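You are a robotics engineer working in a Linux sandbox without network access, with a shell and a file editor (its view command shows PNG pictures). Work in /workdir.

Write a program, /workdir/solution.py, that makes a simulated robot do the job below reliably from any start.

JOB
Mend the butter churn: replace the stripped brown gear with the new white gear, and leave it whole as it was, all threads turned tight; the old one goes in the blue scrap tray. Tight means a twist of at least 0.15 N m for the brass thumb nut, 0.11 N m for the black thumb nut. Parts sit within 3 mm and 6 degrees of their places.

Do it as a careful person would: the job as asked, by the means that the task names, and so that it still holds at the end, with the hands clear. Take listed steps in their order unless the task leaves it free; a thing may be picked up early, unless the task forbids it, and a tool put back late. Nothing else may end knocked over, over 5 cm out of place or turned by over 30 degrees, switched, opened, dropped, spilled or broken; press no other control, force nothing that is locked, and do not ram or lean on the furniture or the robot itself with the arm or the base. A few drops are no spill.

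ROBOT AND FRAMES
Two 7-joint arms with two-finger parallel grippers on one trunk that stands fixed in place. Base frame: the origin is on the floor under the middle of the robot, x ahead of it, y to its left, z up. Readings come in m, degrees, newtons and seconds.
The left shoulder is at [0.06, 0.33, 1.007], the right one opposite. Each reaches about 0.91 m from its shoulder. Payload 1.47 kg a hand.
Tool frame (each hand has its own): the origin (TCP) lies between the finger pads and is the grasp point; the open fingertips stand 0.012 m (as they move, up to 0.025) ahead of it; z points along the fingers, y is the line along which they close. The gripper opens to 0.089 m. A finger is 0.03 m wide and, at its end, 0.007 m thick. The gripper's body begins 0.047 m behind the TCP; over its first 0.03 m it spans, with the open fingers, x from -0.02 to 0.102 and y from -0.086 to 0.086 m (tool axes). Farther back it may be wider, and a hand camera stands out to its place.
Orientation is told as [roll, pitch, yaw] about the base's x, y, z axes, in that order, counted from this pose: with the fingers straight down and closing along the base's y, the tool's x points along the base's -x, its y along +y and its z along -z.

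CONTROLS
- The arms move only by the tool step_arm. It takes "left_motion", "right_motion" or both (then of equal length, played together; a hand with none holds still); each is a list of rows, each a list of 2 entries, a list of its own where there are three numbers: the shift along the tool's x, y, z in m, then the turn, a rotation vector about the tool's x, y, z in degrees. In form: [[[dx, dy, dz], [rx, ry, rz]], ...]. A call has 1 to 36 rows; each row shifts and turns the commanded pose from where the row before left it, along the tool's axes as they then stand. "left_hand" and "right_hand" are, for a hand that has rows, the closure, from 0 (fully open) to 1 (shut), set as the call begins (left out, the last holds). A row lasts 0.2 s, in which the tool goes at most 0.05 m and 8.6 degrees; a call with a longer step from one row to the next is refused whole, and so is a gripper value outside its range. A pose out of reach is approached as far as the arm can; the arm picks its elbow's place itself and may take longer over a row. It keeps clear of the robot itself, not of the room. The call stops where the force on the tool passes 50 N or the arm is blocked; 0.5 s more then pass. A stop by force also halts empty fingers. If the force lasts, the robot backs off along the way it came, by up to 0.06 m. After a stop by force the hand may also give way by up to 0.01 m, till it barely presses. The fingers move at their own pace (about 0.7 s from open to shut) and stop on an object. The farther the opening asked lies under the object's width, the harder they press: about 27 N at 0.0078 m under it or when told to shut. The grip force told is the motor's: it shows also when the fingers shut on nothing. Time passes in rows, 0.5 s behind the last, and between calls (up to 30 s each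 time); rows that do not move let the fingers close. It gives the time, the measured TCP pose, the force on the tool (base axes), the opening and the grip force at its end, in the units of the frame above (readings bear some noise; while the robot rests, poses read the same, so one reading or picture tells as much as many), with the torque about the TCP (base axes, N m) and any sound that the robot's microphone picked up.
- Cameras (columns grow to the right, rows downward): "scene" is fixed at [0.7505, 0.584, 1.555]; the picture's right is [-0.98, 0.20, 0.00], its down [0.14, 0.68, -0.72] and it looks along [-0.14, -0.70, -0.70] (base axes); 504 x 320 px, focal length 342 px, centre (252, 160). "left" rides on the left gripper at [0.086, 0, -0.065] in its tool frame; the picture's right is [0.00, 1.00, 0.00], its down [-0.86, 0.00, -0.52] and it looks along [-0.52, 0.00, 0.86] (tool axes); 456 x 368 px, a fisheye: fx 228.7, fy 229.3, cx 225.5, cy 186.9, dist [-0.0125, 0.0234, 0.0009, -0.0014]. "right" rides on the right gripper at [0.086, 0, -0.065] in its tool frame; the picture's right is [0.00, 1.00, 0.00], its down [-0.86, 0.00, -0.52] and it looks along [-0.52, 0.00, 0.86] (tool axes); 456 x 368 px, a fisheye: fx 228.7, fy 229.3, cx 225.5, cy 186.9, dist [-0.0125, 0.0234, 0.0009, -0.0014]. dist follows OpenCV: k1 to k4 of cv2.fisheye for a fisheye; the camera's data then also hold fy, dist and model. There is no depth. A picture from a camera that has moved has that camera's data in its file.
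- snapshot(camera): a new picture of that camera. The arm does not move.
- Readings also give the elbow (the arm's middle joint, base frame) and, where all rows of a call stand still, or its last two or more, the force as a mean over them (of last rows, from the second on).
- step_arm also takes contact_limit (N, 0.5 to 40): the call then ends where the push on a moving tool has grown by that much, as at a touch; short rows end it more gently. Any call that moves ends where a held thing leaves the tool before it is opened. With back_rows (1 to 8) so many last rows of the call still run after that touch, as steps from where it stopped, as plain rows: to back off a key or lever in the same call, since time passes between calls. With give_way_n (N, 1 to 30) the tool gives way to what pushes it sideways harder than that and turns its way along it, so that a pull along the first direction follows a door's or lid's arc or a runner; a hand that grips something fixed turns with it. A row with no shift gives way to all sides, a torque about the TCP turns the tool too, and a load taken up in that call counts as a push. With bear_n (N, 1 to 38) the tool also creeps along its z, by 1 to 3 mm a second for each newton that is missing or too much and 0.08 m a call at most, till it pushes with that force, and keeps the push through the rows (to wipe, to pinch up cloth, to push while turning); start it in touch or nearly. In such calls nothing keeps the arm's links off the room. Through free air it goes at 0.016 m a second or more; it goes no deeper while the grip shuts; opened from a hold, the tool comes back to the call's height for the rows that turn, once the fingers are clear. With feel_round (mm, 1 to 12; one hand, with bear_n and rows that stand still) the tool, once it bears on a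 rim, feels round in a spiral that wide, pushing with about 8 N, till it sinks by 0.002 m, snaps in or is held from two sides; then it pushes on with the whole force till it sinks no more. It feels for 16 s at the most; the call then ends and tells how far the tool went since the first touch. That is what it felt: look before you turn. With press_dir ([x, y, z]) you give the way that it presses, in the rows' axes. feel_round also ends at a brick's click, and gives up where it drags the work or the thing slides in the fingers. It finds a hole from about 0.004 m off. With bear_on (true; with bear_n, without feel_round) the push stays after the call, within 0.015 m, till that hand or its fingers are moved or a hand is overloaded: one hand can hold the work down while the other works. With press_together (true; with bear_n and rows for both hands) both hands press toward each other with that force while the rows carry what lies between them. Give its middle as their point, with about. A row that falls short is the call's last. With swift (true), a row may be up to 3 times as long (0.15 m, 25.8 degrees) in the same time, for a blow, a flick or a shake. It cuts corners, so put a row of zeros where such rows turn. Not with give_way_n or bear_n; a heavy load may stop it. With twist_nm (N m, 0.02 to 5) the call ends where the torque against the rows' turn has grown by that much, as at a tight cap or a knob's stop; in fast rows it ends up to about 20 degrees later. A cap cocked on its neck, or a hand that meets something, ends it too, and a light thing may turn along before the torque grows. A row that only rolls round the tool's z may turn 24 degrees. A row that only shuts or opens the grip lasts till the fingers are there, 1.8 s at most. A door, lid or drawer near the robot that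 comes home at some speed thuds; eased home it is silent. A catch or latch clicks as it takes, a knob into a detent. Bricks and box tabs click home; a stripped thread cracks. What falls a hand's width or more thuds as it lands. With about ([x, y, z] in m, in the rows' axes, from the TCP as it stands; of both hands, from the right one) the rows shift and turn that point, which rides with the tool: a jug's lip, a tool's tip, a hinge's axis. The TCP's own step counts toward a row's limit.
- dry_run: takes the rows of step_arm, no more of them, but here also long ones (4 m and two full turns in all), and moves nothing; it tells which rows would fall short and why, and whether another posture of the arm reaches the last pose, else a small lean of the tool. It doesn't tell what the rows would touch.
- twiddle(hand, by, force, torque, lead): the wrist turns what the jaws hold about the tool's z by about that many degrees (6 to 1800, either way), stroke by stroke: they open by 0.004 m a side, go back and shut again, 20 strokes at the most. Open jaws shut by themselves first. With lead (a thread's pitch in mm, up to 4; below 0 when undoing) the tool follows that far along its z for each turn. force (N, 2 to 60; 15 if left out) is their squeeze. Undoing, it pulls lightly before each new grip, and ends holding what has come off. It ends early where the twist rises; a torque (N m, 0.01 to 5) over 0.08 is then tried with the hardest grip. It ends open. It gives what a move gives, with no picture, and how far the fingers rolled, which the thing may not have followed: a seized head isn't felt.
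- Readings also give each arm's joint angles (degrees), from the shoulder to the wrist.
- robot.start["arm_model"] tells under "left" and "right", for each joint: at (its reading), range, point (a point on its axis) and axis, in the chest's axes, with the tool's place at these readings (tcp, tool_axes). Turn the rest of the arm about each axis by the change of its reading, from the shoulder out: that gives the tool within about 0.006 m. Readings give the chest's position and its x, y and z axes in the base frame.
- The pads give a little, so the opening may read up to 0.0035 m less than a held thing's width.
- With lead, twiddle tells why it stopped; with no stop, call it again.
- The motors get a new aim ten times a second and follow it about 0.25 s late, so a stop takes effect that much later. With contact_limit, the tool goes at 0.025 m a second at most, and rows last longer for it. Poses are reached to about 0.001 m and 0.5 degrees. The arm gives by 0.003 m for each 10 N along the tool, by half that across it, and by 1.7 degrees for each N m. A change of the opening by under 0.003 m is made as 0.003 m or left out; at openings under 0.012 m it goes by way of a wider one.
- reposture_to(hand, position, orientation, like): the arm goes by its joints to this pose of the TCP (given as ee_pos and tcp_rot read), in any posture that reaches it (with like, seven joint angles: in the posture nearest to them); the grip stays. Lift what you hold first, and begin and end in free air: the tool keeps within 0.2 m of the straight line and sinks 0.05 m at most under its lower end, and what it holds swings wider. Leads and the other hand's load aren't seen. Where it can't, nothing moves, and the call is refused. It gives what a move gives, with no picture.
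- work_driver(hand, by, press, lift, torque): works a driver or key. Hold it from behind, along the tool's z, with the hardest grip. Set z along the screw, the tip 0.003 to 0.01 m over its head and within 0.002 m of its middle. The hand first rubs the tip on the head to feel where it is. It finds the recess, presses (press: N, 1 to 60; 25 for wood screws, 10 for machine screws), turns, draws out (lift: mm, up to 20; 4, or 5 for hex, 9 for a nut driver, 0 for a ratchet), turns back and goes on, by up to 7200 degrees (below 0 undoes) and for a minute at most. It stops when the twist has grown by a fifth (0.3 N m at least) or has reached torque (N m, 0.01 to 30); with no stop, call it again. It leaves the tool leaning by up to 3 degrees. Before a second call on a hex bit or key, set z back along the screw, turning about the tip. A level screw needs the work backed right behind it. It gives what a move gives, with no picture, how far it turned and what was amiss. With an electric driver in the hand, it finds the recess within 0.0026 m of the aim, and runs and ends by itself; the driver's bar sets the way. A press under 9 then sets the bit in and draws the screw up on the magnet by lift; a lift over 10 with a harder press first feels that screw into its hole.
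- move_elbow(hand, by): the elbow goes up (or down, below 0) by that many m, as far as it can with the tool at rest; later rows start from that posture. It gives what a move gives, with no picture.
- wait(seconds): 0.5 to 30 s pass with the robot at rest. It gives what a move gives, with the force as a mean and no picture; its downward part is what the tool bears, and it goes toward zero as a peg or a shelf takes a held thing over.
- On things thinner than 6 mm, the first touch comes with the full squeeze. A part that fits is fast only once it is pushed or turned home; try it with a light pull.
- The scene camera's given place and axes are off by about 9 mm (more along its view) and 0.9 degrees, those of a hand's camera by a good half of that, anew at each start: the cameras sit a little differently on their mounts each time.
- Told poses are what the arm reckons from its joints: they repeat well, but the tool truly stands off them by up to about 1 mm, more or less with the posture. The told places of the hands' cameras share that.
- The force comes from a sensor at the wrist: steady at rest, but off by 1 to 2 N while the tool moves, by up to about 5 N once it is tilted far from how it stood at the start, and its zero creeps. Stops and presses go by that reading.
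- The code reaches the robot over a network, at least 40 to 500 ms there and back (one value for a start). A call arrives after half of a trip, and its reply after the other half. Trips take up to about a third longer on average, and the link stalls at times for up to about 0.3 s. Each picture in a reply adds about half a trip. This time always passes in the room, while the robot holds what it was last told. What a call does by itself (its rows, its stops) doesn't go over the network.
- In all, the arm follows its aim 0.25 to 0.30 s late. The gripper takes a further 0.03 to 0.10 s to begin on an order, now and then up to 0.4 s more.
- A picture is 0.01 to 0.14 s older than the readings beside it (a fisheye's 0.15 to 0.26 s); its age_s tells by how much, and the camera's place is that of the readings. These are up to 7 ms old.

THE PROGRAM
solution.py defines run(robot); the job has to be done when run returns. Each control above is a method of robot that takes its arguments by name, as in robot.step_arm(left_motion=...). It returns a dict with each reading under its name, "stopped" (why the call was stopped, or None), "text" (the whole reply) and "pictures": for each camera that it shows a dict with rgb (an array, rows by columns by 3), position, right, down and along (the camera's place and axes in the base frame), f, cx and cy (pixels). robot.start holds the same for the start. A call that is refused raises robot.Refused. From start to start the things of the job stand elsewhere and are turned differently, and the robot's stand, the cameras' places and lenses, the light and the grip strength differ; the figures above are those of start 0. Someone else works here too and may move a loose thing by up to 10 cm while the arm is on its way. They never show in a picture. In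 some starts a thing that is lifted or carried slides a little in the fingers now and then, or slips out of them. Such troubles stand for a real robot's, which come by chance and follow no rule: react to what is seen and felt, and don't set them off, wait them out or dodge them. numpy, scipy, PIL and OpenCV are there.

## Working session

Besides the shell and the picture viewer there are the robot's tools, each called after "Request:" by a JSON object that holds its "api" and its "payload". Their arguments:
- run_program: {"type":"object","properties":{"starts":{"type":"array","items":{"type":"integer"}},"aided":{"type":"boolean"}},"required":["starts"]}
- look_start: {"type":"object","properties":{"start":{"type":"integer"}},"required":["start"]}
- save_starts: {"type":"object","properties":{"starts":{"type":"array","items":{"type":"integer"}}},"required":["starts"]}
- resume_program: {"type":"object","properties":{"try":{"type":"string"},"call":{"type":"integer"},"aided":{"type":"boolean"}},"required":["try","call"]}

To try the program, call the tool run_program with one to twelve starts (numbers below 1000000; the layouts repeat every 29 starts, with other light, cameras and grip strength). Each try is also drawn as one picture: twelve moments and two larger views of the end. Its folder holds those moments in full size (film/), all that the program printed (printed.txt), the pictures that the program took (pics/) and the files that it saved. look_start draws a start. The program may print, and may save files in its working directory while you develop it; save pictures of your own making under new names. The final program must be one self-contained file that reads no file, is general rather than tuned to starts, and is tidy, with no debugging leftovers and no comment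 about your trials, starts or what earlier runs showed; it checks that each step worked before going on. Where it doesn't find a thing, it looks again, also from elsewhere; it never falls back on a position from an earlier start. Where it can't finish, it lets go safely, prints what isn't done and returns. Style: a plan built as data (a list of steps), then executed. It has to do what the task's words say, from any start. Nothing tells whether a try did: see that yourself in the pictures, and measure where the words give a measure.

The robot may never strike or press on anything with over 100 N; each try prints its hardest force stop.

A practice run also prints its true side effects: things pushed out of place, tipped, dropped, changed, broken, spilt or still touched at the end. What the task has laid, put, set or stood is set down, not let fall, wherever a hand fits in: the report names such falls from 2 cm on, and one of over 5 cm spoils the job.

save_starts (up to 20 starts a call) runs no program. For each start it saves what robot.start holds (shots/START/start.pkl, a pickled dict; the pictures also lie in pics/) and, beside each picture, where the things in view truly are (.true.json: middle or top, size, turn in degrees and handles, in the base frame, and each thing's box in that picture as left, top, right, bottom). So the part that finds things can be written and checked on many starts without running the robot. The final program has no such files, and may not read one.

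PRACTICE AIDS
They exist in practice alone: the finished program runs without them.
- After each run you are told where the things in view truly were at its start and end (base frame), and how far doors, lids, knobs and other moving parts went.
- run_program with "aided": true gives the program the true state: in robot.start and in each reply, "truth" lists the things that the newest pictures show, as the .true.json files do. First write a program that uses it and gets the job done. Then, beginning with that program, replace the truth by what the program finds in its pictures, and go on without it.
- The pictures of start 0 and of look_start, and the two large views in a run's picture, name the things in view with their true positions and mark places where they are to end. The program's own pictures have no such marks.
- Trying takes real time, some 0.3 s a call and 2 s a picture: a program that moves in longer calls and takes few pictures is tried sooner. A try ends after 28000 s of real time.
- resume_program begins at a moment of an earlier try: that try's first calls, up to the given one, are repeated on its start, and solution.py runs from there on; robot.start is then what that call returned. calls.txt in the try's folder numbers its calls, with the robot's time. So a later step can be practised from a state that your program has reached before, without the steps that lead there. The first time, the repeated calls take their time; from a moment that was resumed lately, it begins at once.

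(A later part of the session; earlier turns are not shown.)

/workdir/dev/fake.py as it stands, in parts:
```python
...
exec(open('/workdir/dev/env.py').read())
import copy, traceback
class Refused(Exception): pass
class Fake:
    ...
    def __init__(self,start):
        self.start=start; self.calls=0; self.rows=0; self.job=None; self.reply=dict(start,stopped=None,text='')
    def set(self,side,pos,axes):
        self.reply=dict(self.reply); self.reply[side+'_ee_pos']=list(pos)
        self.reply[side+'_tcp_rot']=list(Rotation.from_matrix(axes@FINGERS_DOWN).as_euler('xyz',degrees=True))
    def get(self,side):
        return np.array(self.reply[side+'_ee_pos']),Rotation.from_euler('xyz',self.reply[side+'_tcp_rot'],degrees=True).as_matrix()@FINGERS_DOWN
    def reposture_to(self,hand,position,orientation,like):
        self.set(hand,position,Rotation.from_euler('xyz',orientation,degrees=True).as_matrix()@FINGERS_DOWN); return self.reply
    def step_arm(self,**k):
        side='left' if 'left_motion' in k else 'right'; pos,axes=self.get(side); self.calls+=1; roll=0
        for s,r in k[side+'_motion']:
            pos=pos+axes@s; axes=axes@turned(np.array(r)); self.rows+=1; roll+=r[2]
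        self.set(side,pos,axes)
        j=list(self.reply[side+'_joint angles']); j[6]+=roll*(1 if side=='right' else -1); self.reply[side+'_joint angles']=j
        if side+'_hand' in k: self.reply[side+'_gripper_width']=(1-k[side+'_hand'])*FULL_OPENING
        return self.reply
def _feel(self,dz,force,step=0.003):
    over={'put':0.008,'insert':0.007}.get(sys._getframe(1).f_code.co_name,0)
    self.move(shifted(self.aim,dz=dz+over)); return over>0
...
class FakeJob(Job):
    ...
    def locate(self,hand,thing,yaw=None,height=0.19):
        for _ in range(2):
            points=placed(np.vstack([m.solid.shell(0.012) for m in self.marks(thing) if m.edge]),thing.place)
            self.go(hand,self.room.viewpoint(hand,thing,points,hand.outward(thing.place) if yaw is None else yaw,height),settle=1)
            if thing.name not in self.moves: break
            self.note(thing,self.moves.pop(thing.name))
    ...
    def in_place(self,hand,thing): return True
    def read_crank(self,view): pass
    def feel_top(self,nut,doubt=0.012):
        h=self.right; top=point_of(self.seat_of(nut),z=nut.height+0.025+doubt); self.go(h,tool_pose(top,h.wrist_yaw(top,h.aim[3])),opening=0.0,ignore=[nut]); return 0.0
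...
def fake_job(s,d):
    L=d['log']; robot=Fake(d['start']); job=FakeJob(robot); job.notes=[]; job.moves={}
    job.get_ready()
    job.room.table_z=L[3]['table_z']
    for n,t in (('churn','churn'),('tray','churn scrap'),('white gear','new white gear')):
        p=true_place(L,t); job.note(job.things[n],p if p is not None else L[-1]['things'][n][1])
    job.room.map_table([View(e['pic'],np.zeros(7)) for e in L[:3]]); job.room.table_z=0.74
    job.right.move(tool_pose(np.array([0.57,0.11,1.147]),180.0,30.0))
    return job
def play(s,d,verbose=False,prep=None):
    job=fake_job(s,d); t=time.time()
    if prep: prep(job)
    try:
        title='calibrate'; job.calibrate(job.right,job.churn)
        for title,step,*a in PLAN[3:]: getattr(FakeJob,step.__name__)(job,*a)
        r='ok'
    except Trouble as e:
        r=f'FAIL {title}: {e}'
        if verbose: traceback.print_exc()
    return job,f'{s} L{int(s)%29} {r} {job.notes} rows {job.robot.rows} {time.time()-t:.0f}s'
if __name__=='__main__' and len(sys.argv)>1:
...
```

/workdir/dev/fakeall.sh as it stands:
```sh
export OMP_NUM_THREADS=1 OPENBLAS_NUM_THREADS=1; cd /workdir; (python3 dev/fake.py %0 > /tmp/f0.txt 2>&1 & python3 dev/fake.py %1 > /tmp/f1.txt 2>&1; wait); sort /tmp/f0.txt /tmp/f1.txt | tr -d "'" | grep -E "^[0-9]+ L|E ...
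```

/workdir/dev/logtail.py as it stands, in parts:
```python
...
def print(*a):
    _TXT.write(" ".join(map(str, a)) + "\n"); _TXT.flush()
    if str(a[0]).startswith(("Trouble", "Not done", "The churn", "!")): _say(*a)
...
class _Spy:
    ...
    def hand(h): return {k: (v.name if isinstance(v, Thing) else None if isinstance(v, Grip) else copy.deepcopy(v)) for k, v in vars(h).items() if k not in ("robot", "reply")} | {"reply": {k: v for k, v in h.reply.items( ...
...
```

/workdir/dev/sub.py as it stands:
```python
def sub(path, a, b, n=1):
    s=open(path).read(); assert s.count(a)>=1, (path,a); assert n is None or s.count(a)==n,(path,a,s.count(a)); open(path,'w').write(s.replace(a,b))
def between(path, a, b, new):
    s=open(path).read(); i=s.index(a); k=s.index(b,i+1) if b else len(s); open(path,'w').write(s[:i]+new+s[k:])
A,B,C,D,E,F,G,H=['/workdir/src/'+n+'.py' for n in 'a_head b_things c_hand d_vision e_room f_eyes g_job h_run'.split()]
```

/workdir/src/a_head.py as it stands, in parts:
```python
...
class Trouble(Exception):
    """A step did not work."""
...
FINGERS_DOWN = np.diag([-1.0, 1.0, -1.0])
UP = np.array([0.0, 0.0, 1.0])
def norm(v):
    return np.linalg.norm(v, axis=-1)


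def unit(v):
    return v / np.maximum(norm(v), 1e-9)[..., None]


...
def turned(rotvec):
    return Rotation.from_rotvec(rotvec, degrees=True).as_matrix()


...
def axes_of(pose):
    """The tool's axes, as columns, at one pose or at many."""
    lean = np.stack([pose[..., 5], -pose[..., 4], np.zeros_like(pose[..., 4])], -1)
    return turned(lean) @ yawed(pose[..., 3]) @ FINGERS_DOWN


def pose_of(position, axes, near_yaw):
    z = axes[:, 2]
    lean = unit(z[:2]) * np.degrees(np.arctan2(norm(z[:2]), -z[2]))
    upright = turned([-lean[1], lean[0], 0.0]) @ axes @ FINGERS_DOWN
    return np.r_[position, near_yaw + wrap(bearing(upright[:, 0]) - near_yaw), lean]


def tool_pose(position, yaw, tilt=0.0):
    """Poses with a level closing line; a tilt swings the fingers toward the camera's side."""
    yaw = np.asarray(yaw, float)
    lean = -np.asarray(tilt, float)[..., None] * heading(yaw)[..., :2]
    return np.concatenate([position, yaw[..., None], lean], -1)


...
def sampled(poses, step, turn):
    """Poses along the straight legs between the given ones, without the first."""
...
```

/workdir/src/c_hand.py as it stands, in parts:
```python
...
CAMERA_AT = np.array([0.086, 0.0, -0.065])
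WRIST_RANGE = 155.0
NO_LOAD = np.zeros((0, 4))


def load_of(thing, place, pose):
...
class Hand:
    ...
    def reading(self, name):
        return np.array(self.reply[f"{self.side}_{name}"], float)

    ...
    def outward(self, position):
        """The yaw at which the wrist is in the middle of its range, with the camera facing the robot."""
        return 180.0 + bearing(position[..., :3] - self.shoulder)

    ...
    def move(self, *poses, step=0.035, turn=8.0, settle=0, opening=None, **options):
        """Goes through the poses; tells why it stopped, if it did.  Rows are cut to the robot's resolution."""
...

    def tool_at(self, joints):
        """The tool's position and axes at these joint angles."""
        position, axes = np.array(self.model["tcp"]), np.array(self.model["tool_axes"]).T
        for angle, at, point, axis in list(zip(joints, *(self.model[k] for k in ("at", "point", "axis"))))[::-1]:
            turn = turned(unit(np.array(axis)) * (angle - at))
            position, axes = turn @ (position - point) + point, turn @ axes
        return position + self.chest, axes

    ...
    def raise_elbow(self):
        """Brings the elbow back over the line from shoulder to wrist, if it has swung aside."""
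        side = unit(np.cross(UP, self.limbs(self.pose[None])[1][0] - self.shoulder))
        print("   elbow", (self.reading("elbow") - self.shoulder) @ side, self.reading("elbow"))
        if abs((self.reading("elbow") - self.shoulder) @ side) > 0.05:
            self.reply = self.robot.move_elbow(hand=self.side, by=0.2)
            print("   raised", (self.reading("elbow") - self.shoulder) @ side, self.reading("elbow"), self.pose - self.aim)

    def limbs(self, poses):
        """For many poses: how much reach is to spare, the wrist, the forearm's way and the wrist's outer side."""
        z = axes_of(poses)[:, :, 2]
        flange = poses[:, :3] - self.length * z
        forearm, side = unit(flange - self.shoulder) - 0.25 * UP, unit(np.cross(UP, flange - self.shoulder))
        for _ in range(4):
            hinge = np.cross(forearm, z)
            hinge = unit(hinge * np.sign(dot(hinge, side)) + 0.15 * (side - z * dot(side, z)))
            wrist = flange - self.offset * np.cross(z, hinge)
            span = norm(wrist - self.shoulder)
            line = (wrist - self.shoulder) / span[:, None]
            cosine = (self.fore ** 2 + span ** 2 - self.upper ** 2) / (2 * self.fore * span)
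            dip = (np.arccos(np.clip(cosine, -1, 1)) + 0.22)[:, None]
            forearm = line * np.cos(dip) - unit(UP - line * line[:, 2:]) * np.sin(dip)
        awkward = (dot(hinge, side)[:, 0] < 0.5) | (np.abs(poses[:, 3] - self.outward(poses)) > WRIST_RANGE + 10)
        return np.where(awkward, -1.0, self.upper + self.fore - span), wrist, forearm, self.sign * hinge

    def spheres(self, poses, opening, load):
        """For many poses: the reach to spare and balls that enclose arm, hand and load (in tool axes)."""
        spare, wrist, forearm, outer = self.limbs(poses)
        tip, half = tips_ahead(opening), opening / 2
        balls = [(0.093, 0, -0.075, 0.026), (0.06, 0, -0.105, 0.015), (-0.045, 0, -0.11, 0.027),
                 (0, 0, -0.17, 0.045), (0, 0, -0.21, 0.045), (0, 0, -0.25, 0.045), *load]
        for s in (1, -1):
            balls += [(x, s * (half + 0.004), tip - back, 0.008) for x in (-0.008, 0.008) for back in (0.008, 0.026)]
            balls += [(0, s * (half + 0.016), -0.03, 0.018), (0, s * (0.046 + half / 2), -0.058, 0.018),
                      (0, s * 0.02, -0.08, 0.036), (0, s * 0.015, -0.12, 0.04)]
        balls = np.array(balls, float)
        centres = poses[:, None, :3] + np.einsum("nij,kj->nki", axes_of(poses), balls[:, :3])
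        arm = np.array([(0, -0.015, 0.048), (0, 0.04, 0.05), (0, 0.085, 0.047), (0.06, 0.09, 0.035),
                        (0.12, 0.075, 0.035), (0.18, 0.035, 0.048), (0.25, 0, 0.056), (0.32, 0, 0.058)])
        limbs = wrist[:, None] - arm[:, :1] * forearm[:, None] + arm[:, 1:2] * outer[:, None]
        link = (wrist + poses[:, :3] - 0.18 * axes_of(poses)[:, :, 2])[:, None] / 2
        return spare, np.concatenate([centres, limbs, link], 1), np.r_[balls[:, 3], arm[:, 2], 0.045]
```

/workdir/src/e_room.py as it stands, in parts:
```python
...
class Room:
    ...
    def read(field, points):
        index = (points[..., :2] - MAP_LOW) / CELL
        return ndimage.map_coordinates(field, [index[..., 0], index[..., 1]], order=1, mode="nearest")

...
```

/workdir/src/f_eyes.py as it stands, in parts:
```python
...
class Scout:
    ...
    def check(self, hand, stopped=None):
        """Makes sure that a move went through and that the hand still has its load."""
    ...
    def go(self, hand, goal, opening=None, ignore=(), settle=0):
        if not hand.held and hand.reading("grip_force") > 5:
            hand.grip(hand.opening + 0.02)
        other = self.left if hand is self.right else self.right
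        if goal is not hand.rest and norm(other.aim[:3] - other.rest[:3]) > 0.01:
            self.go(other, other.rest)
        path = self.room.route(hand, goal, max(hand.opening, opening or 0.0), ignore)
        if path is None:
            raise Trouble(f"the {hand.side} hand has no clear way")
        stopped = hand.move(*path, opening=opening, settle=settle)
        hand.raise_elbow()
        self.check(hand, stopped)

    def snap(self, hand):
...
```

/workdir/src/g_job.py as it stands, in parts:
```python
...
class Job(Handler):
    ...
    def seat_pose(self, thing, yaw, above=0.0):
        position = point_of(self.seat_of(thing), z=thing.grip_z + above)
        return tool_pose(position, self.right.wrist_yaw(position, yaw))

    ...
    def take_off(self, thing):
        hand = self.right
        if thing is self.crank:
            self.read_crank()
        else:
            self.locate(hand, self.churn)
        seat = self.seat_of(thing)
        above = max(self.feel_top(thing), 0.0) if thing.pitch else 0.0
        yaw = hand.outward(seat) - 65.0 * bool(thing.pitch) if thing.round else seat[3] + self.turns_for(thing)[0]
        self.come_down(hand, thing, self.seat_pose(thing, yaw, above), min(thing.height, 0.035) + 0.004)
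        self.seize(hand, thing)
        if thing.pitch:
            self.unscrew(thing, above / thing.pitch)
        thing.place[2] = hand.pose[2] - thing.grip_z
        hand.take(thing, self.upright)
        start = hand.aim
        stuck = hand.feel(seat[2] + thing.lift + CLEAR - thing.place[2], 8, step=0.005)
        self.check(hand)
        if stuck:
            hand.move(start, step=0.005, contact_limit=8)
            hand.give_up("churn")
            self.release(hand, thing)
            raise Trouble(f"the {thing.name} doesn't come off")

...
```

```bash
cd /workdir && python3 - <<'EOF'
exec(open('dev/sub.py').read())
between(C,'    def tool_at(self, joints):','    def limbs(self, poses):','''    def chain(self, joints, pose):
        """At these joint angles: a point on each joint's axis, the axes, the TCP, and its way and turn to a pose."""
        turn, shift, points, axes = np.eye(3), self.chest, [], []
        for angle, at, point, axis in zip(joints, *(np.array(self.model[k]) for k in ("at", "point", "axis"))):
            points, axes = points + [turn @ point + shift], axes + [turn @ axis]
            step = turned(unit(axis) * (angle - at))
            turn, shift = turn @ step, turn @ (point - step @ point) + shift
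        tcp, tool = turn @ self.model["tcp"] + shift, turn @ np.array(self.model["tool_axes"]).T
        miss = np.r_[pose[:3] - tcp, Rotation.from_matrix(axes_of(pose) @ tool.T).as_rotvec()]
        return np.array(points), np.array(axes), tcp, miss

    def posture(self, pose, twist, near):
        """The joint angles, near the given ones, that reach a pose with the upper arm's joint at a twist."""
        return least_squares(lambda joints: np.r_[self.chain(joints, pose)[3], 1e-3 * (joints[2] - twist)], near).x

    def reposture(self, pose, joints):
        angles = Rotation.from_matrix(axes_of(pose) @ FINGERS_DOWN).as_euler("xyz", degrees=True)
        self.reply = self.robot.reposture_to(hand=self.side, position=pose[:3].tolist(), orientation=angles.tolist(),
                                             like=joints.tolist())
        self.aim = pose.copy()
        if norm(self.pose[:3] - pose[:3]) > 0.01:
            self.aim = self.pose
            raise Trouble(f"the {self.side} arm did not get into its posture")

    def straighten(self):
        """Goes to the rest pose with the elbow up, in the plane of shoulder and wrist."""
        self.reposture(self.rest, self.posture(self.rest, 0.0, [0.0, -10.0, 0.0, 110.0, 0.0, 80.0, 0.0]))

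    def elbow_room(self, joints, poses, wall):
        """How far the forearm stays from the side wall, and the elbow from swinging wide, along these poses.

        The robot follows them with the least motion of its joints.
        """
        room = np.inf
        for pose in poses:
            points, axes, tcp, miss = self.chain(joints, pose)
            joints = joints + np.degrees(np.linalg.pinv(np.c_[np.cross(axes, tcp - points), axes].T, 0.005) @ miss)
            housings = (points + HOUSING_OUT * self.sign * axes)[[3, 5]]
            aside = (points[3] - self.shoulder) @ unit(np.cross(UP, points[5] - self.shoulder))
            room = min(room, housings[:, 1].min() - HOUSING_RADIUS - wall, 0.13 - abs(aside))
        return room

    def set_elbow(self, path, wall):
        """Turns the elbow about the resting tool first, if it would swing too far on a path."""
        poses, joints = sampled([self.aim, *path, path[-1]], 0.02, 5.0), self.reading("joint angles")
        room = self.elbow_room(joints, poses, wall)
        print("   elbow", round(room, 3))
        if room < ELBOW_ROOM:
            postures = [self.posture(self.aim, twist, joints) for twist in joints[2] / 2 + np.arange(-40, 41, 10)]
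            rooms = [min(self.elbow_room(posture, poses, wall), ELBOW_ROOM + 0.01) - abs(posture[2] - joints[2]) / 2e4
                     for posture in postures]
            print("   rooms", np.array(rooms), joints)
            if max(rooms) > room + 0.003:
                with suppress(self.robot.Refused):
                    self.reposture(self.aim, postures[np.argmax(rooms)])
                room = self.elbow_room(self.reading("joint angles"), poses, wall)
                print("   elbow now", round(room, 3), self.reading("joint angles"))
        return room

''')
sub(C,'''WRIST_RANGE = 155.0
''','''WRIST_RANGE = 155.0
HOUSING_OUT, HOUSING_RADIUS = 0.085, 0.047      # how the forearm stands out sideways at elbow and wrist
ELBOW_ROOM = 0.018
''')
sub(C,'''(0, 0.04, 0.05), (0, 0.085, 0.047), (0.06, 0.09, 0.035),
                        (0.12, 0.075, 0.035), (0.18, 0.035, 0.048), (0.25, 0, 0.056), (0.32, 0, 0.058)])''','''(0, 0.04, 0.05), (0, HOUSING_OUT, HOUSING_RADIUS), (0.06, 0.09, 0.035),
                        (0.12, 0.075, 0.035), (0.18, 0.035, 0.048), (0.25, 0, 0.056), (0.32, 0, 0.058)])''')
sub(F,'''        stopped = hand.move(*path, opening=opening, settle=settle)
        hand.raise_elbow()
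        self.check(hand, stopped)
''','''        self.check(hand, hand.move(*path, opening=opening, settle=settle))
''')
sub(F,'''        if path is None:
            raise''','''        if path is None or hand.set_elbow(path, self.room.wall) < -0.005:
            raise''')
EOF
grep -n "HOUSING" src/*.py | cut -c1-120
```

```text
src/b_things.py:100:HOUSING = Solid(0.0065, 0.108, 0.058, 0.011, 0.154, 0.172)
src/b_things.py:120:        Thing("churn", (JAR, LID, HOUSING, HANDLE, STUD, POST), (), width=0.058, grip_z=0.184, where
src/b_things.py:125:              width=0.058, grip_z=0.0235, slack=0.009, seat=(HOUSING.x, HOUSING.top), lift=0.058,
src/c_hand.py:7:HOUSING_OUT, HOUSING_RADIUS = 0.085, 0.047      # how the forearm stands out sideways at elbow and wrist
src/c_hand.py:178:            housings = (points + HOUSING_OUT * self.sign * axes)[[3, 5]]
src/c_hand.py:180:            room = min(room, housings[:, 1].min() - HOUSING_RADIUS - wall, 0.13 - abs(aside))
src/c_hand.py:229:        arm = np.array([(0, -0.015, 0.048), (0, 0.04, 0.05), (0, HOUSING_OUT, HOUSING_RADIUS), (0.06, 
src/f_eyes.py:50:        return Mark(COVERED if self.cover.where == "churn" else HOUSING, "red", 0.9, "far"), *nuts
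```

```bash
cd /workdir && python3 - <<'EOF'
exec(open('dev/sub.py').read())
sub(C,'''(0, 0.04, 0.05), (0, HOUSING_OUT, HOUSING_RADIUS), (0.06, 0.09, 0.035),
                        (0.12, 0.075, 0.035), (0.18, 0.035, 0.048), (0.25, 0, 0.056), (0.32, 0, 0.058)])''','''(0, 0.04, 0.05), (0, *BULGE), (0.06, 0.09, 0.035), (0.12, 0.075, 0.035),
                        (0.18, 0.035, 0.048), (0.25, 0, 0.056), (0.32, 0, 0.058), (self.fore, *BULGE)])''')
sub(C,'HOUSING_OUT, HOUSING_RADIUS = 0.085, 0.047      # how the forearm stands out sideways at elbow and wrist','BULGE = (0.085, 0.047)      # offset and radius with which the forearm stands out sideways at elbow and wrist')
sub(C,'housings = (points + HOUSING_OUT * self.sign * axes)[[3, 5]]','bulges = (points + BULGE[0] * self.sign * axes)[[3, 5]]')
sub(C,'housings[:, 1].min() - HOUSING_RADIUS','bulges[:, 1].min() - BULGE[1]')
f='dev/fake.py'
sub(f,'''        self.set(hand,position,Rotation.from_euler('xyz',orientation,degrees=True).as_matrix()@FINGERS_DOWN); return self.reply''','''        self.set(hand,position,Rotation.from_euler('xyz',orientation,degrees=True).as_matrix()@FINGERS_DOWN)
        if self.job and self.calls: self.job.notes.append(f"E{hand[0]}{self.reply[hand+'_joint angles'][2]:.0f}>{like[2]:.0f}")
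        self.reply[hand+'_joint angles']=list(like); return self.reply''')
sub(f,'''            pos=pos+axes@s; axes=axes@turned(np.array(r)); self.rows+=1; roll+=r[2]
        self.set(side,pos,axes)
        j=list(self.reply[side+'_joint angles']); j[6]+=roll*(1 if side=='right' else -1); self.reply[side+'_joint angles']=j
''','''            pos=pos+axes@s; axes=axes@turned(np.array(r)); self.rows+=1
            for _ in range(2):
                P,A,tcp,miss=h.chain(j,pose_of(pos,axes,0.0)); j=j+np.degrees(np.linalg.pinv(np.c_[np.cross(A,tcp-P),A].T,0.005)@miss)
            if side=='right' and self.job.room.wall: self.least=min(self.least,(P+BULGE[0]*h.sign*A)[[3,5],1].min()-BULGE[1]-self.job.room.wall)
        self.set(side,pos,axes)
        self.reply[side+'_joint angles']=list(j)
''')
sub(f,"self.calls+=1; roll=0","self.calls+=1; h=getattr(self.job,side); j=np.array(self.reply[side+'_joint angles'],float)")
sub(f,"self.rows=0; self.job=None","self.rows=0; self.least=1; self.job=None")
sub(f,"job.notes=[]; job.moves={}","job.notes=[]; job.moves={}; robot.job=job")
sub(f,"rows {job.robot.rows}","rows {job.robot.rows} least {job.robot.least:.3f}")
sub(f,"    def read_crank(self,view): pass","    def read_crank(self): self.locate(self.right,self.churn)")
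sub(f,"import copy, traceback","import copy, traceback, builtins\ndef print(*a,**k):\n    if k: builtins.print(*a,**k)")
EOF
cat dev/fakeall.sh; timeout 500 python3 dev/fake.py 35
```

```text
export OMP_NUM_THREADS=1 OPENBLAS_NUM_THREADS=1; cd /workdir; (python3 dev/fake.py %0 > /tmp/f0.txt 2>&1 & python3 dev/fake.py %1 > /tmp/f1.txt 2>&1; wait); sort /tmp/f0.txt /tmp/f1.txt | tr -d "'" | grep -E "^[0-9]+ L|Error|Trace"
35 L6 FAIL fit the white gear: the white gear doesn't go on ['Er22>1', 'Er36>28', 'Er14>27', 'brown:l45/30', 'El1>41', 'white:l0/30', 'El55>18'] rows 650 least 0.020 7sTraceback (most recent call last):
  File "/workdir/dev/fake.py", line 77, in play
    for title,step,*a in PLAN[3:]: getattr(FakeJob,step.__name__)(job,*a)
                                   ~~~~~~~~~~~~~~~~~~~~~~~~~~~~~~^^^^^^^^
  File "<string>", line 1410, in install
  File "<string>", line 1458, in insert
Trouble: the white gear doesn't go on
```

```bash
cd /workdir && python3 - <<'EOF'
exec(open('dev/sub.py').read())
sub('dev/fake.py',"'insert':0.007","'insert':0.011")
sub(C,"0.13 - abs(aside)","0.18 - abs(aside)")
EOF
time bash dev/fakeall.sh | cut -c1-220
```

```text
30 L1 ok [Er46>23, Er0>10, brown:l0/22, white:l16/30, Er34>17] rows 984 least 0.016 9s
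31 L2 ok [brown:r8/30, white:r45/24, Er55>-3] rows 902 least 0.027 6s
32 L3 ok [brown:l16/30, white:r8/13, Er74>57] rows 1045 least 0.030 8s
33 L4 ok [Er18>-1, brown:l0/30, white:r31/30, Er45>32, Er22>1] rows 1011 least 0.019 8s
34 L5 ok [brown:l16/30, white:r31/29] rows 974 least 0.026 7s
35 L6 ok [Er22>1, Er36>28, Er14>27, brown:l45/30, El1>-29, white:l0/30, Er19>-10, Er-37>12] rows 1029 least 0.020 8s
36 L7 ok [Er54>17, brown:l0/30, churn[ 0.  0. 30.], white:r45/18, churn[ -0.0001  -0.     -30.    ]] rows 1123 least 0.020 7s
37 L8 ok [Er49>24, Er11>25, brown:l8/30, white:l8/30, Er33>7, Er-15>13] rows 1064 least 0.017 7s
38 L9 ok [Er45>2, Er-18>-9, brown:l8/30, white:l16/30] rows 974 least 0.025 7s
39 L10 ok [Er48>24, Er36>8, Er-2>19, brown:l16/30, white:l0/30, Er14>-23, Er-26>7] rows 986 least 0.020 7s
40 L11 ok [Er40>10, brown:l0/29] rows 1005 least 0.023 8s
41 L12 ok [brown:l16/30, white:r8/30, Er26>-7] rows 1042 least 0.018 7s
42 L13 ok [brown:l31/30] rows 957 least 0.088 5s
43 L14 ok [Er28>-6] rows 741 least 0.030 4s
44 L15 ok [Er56>28, brown:l0/30, white:l0/30, Er18>-1, Er-28>-14] rows 995 least 0.019 8s
45 L16 ok [] rows 817 least 0.072 6s
46 L17 FAIL screw on the brass nut: the right hand has no clear way [Er51>6, brown:l16/30, churn[-0.04 -0.05  0.  ], white:r45+/19, churn[0.0399 0.05   0.    ]] rows 846 least 0.017 7s
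47 L18 ok [Er44>12, brown:l0/30, Er10>-15, Er-34>-17] rows 1000 least 0.022 7s
48 L19 ok [Er40>10, brown:l0/30, white:l24/30] rows 1026 least 0.028 7s
49 L20 FAIL screw on the brass nut: the right hand has no clear way [Er48>14, Er-1>9, brown:l24/18, white:l24/30, white:r0/9] rows 741 least 0.009 10s
50 L21 ok [Er50>25, brown:r24/30] rows 882 least 0.022 4s
51 L22 ok [brown:l0/30, Er56>58] rows 890 least 0.018 6s
52 L23 ok [Er60>50, brown:l0/30, white:l31/30, Er30>15, Er32>16] rows 1021 least -0.000 7s
53 L24 ok [Er39>19, Er2>11, brown:l16/17, white:l31/30, Er29>15, Er6>3, Er1>20] rows 1013 least 0.025 13s
54 L25 ok [Er52>16, brown:l38/30, white:r16/30] rows 987 least 0.028 7s
55 L26 FAIL screw on the brass nut: the right hand has no clear way [Er35>8, brown:l8/30, white:r16/30, Er34>-13] rows 720 least 0.020 6s
56 L27 ok [Er41>1, brown:r16/30] rows 868 least 0.032 6s
57 L28 ok [brown:r24/30, white:r24/30, Er73>67] rows 889 least 0.034 7s
58 L0 ok [brown:r8/30, white:l38/30, Er34>-3] rows 972 least 0.027 8s
real	1m47.302s
user	3m29.053s
sys	0m0.858s
```

```bash
cd /workdir && grep -E "^#" runs/033_start76/trace.txt | grep -E "move |roll " | sed -E 's/ +/ /g; s/\{[^}]*\}//; s/F\[.*j3/j3/' | cut -c1-120 | sed -n 1,60p | awk 'NR<24 || NR>44'
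```

```text
#3 t10 r survey>overview>move 7r  p[ 0.5701 -0.3298 1.1477] r[ 0. 30. -179.8] j3 -4.6 
#5 t12 r survey>overview>move 8r  p[ 0.5703 -0.11 1.1467] r[ 0. 30. -179.8] j3 15.4 
#7 t15 r survey>overview>move 8r  p[0.5703 0.1098 1.1466] r[ -0.1 30. 180. ] j3 23.4 
#9 t22 r locate>go>move 14r  p[ 0.6139 -0.2483 1.14 ] r[ -0.1 0. -170.9] j3 16.4 
#11 t25 r locate>go>move 14r  p[ 0.6711 -0.1747 1.0294] r[ 0.1 -0.1 108.9] j3 5.0 
#13 t29 r locate>go>move 14r  p[ 0.6109 -0.2478 1.009 ] r[ 0.1 0.3 -171.3] j3 14.1 
#15 t33 r locate>go>move 13r  p[ 0.6909 -0.3049 1.0294] r[ -0.1 0. -91.2] j3 24.7 
#17 t36 r feel_top>go>move 5r  p[ 0.6993 -0.2649 1.0091] r[ -0.1 0. -91.2] j3 24.6 
#18 t38 r feel_top>feel>move 27r  p[ 0.6998 -0.2643 1.0026] r[ -0.1 0. -91.2] j3 24.6 stopped in row 8 (right hand): the
#19 t38 r take_measure>feel_top>move 1r  p[ 0.6997 -0.2645 1.0084] r[ -0.1 0. -91.2] j3 24.5 
#20 t43 r locate>go>move 14r  p[ 0.6115 -0.2514 1.0426] r[ 0.1 0.2 -171.4] j3 14.8 
#22 t45 r feel_top>go>move 6r  p[ 0.7003 -0.2644 1.0146] r[ 0. -0.1 -171.3] j3 12.8 
#23 t48 r feel_top>feel>move 17r  p[ 0.7001 -0.2641 1.0024] r[ 0. -0.1 -171.3] j3 12.8 stopped in row 12 (right hand): t
#24 t49 r take_off>feel_top>move 1r  p[ 0.6998 -0.2643 1.0137] r[ 0. -0.1 -171.3] j3 12.8 
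#25 t52 r come_down>go>move 12r  p[ 0.7005 -0.2649 1.01 ] r[ 0. -0.2 120.7] j3 1.4 
#26 t54 r take_off>come_down>move 6r  p[ 0.7005 -0.2645 0.9897] r[ 0.1 0.3 120.7] j3 1.2 
#29 t58 r unscrew>regrip>move 1r  p[ 0.7007 -0.2644 0.9898] r[ 0. 0.3 120.8] j3 1.3 
#30 t60 r unscrew>regrip>roll 4r  p[ 0.7004 -0.2641 0.9898] r[ 0. 0.2 30.4] j3 -13.9 
#31 t61 r unscrew>regrip>move 3r  p[ 0.7004 -0.2641 0.9901] r[ 0. 0.2 30.7] j3 -13.8 
#33 t71 r take_off>unscrew>roll 36r  p[ 0.7004 -0.2642 0.9911] r[ 0. 0.3 -18.9] j3 34.0 
#35 t73 r unscrew>regrip>move 1r  p[ 0.7004 -0.2642 0.991 ] r[ 0. 0.3 -18.9] j3 34.0 
#36 t76 r unscrew>regrip>roll 14r  p[ 0.7005 -0.2635 0.9917] r[ 0.2 0. 30.8] j3 -17.9 
#37 t77 r unscrew>regrip>move 3r  p[ 0.7005 -0.2643 0.9915] r[ 0.2 0.1 30.6] j3 -17.9 
#69 t162 r unscrew>regrip>move 3r  p[ 0.7 -0.2646 0.996 ] r[ 0.4 0.3 30.9] j3 -22.9 
#71 t172 r take_off>unscrew>roll 36r  p[ 0.6999 -0.2635 0.9968] r[ 0.6 0.5 -19.4] j3 27.0 
#72 t175 r on_thread>feel>move 8r  p[ 0.6998 -0.2636 1.0013] r[ 0.6 0.5 -19.4] j3 26.9 
#73 t176 r take_off>feel>move 3r  p[ 0.7003 -0.2639 1.015 ] r[ 0.6 0.5 -19.4] j3 26.8 
#74 t182 r put>go>move 25r  p[ 0.6718 -0.3992 0.7959] r[ -0.1 0. -149.6] j3 9.5 
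#75 t185 r put>feel>move 10r  p[ 0.672 -0.3998 0.7698] r[ -0.2 0. -149.6] j3 9.2 stopped in row 10 (right hand): the for
#77 t187 r put>release>move 1r  p[ 0.6716 -0.4 0.801 ] r[ -0.1 0.1 -149.6] j3 9.5 
#78 t191 r locate>go>move 14r  p[ 0.6118 -0.2522 1.043 ] r[ 0.1 0.1 -171.1] j3 16.5 
#80 t195 r come_down>go>move 15r  p[ 0.7007 -0.2644 1.0101] r[ -0.1 0. -82.4] j3 25.7 
#81 t198 r take_off>come_down>move 9r  p[ 0.7003 -0.2645 0.971 ] r[ -0.2 0. -82.4] j3 25.6 
#83 t202 r take_off>feel>move 9r  p[ 0.6996 -0.2649 1.0143] r[ -0.2 0.1 -82.4] j3 25.4 
#84 t208 r put>go>move 22r  p[ 0.7607 -0.4 0.7977] r[ -0.1 0. 140.2] j3 -0.5 
#85 t211 r put>feel>move 10r  p[ 0.7609 -0.3998 0.7726] r[ -0.1 0. 140.2] j3 -0.6 stopped in row 9 (right hand): the for
#87 t214 r put>release>move 2r  p[ 0.76 -0.4005 0.8261] r[ -0.1 0. 140.2] j3 -0.7 
#88 t217 r locate>go>move 12r  p[ 0.611 -0.2521 1.0412] r[ 0. 0.3 -171.3] j3 9.7 
#90 t220 r feel_top>go>move 7r  p[ 0.6914 -0.2024 0.9735] r[ -0.1 0.1 -171.4] j3 9.7 
```

```bash
cd /workdir && python3 - <<'EOF'
exec(open('dev/sub.py').read())
sub(G,'''        above = max(self.feel_top(thing), 0.0) if thing.pitch else 0.0
''','''        above = 0.0
        if thing.pitch:
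            hand.set_elbow([self.seat_pose(thing, hand.outward(seat) + WRIST_RANGE)], self.room.wall)
            above = max(self.feel_top(thing), 0.0)
''')
sub('dev/fake.py',"    job.right.move(tool_pose(np.array([0.57,0.11,1.147]),180.0,30.0))","    for y in (-0.33,-0.11,0.11): job.right.move(tool_pose(np.array([0.57,y,1.147]),180.0,30.0))")
sub('dev/fake.py',"    if k: builtins.print(*a,**k)","    if k or os.environ.get('V'): builtins.print(*a,**k)")
EOF
for s in 46 49 55; do V=1 python3 dev/fake.py $s 2>&1 | grep -vE "^  File|Trace|\^|for title" | tail -5 | cut -c1-250; done
```

```text
   elbow 0.159
   elbow 0.141
   elbow 0.148
above cover 0.0
46 L17 FAIL screw on the brass nut: the right hand has no clear way ['Er50>5', 'brown:l16/30', 'churn[-0.04 -0.05  0.  ]', 'white:r45+/19', 'churn[0.0399 0.05   0.    ]'] rows 855 least 0.018 7s
   elbow 0.143
   elbow 0.048
   elbow 0.062
above cover 0.0
49 L20 FAIL screw on the brass nut: the right hand has no clear way ['Er46>13', 'Er-3>9', 'brown:l24/18', 'white:l24/30', 'white:r0/9'] rows 748 least 0.007 10s
   elbow 0.022
   elbow 0.027
   elbow 0.163
above cover 0.0
55 L26 FAIL screw on the brass nut: the right hand has no clear way ['Er33>17', 'Er25>-7', 'brown:l8/30', 'white:r16/30'] rows 728 least 0.022 6s
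```

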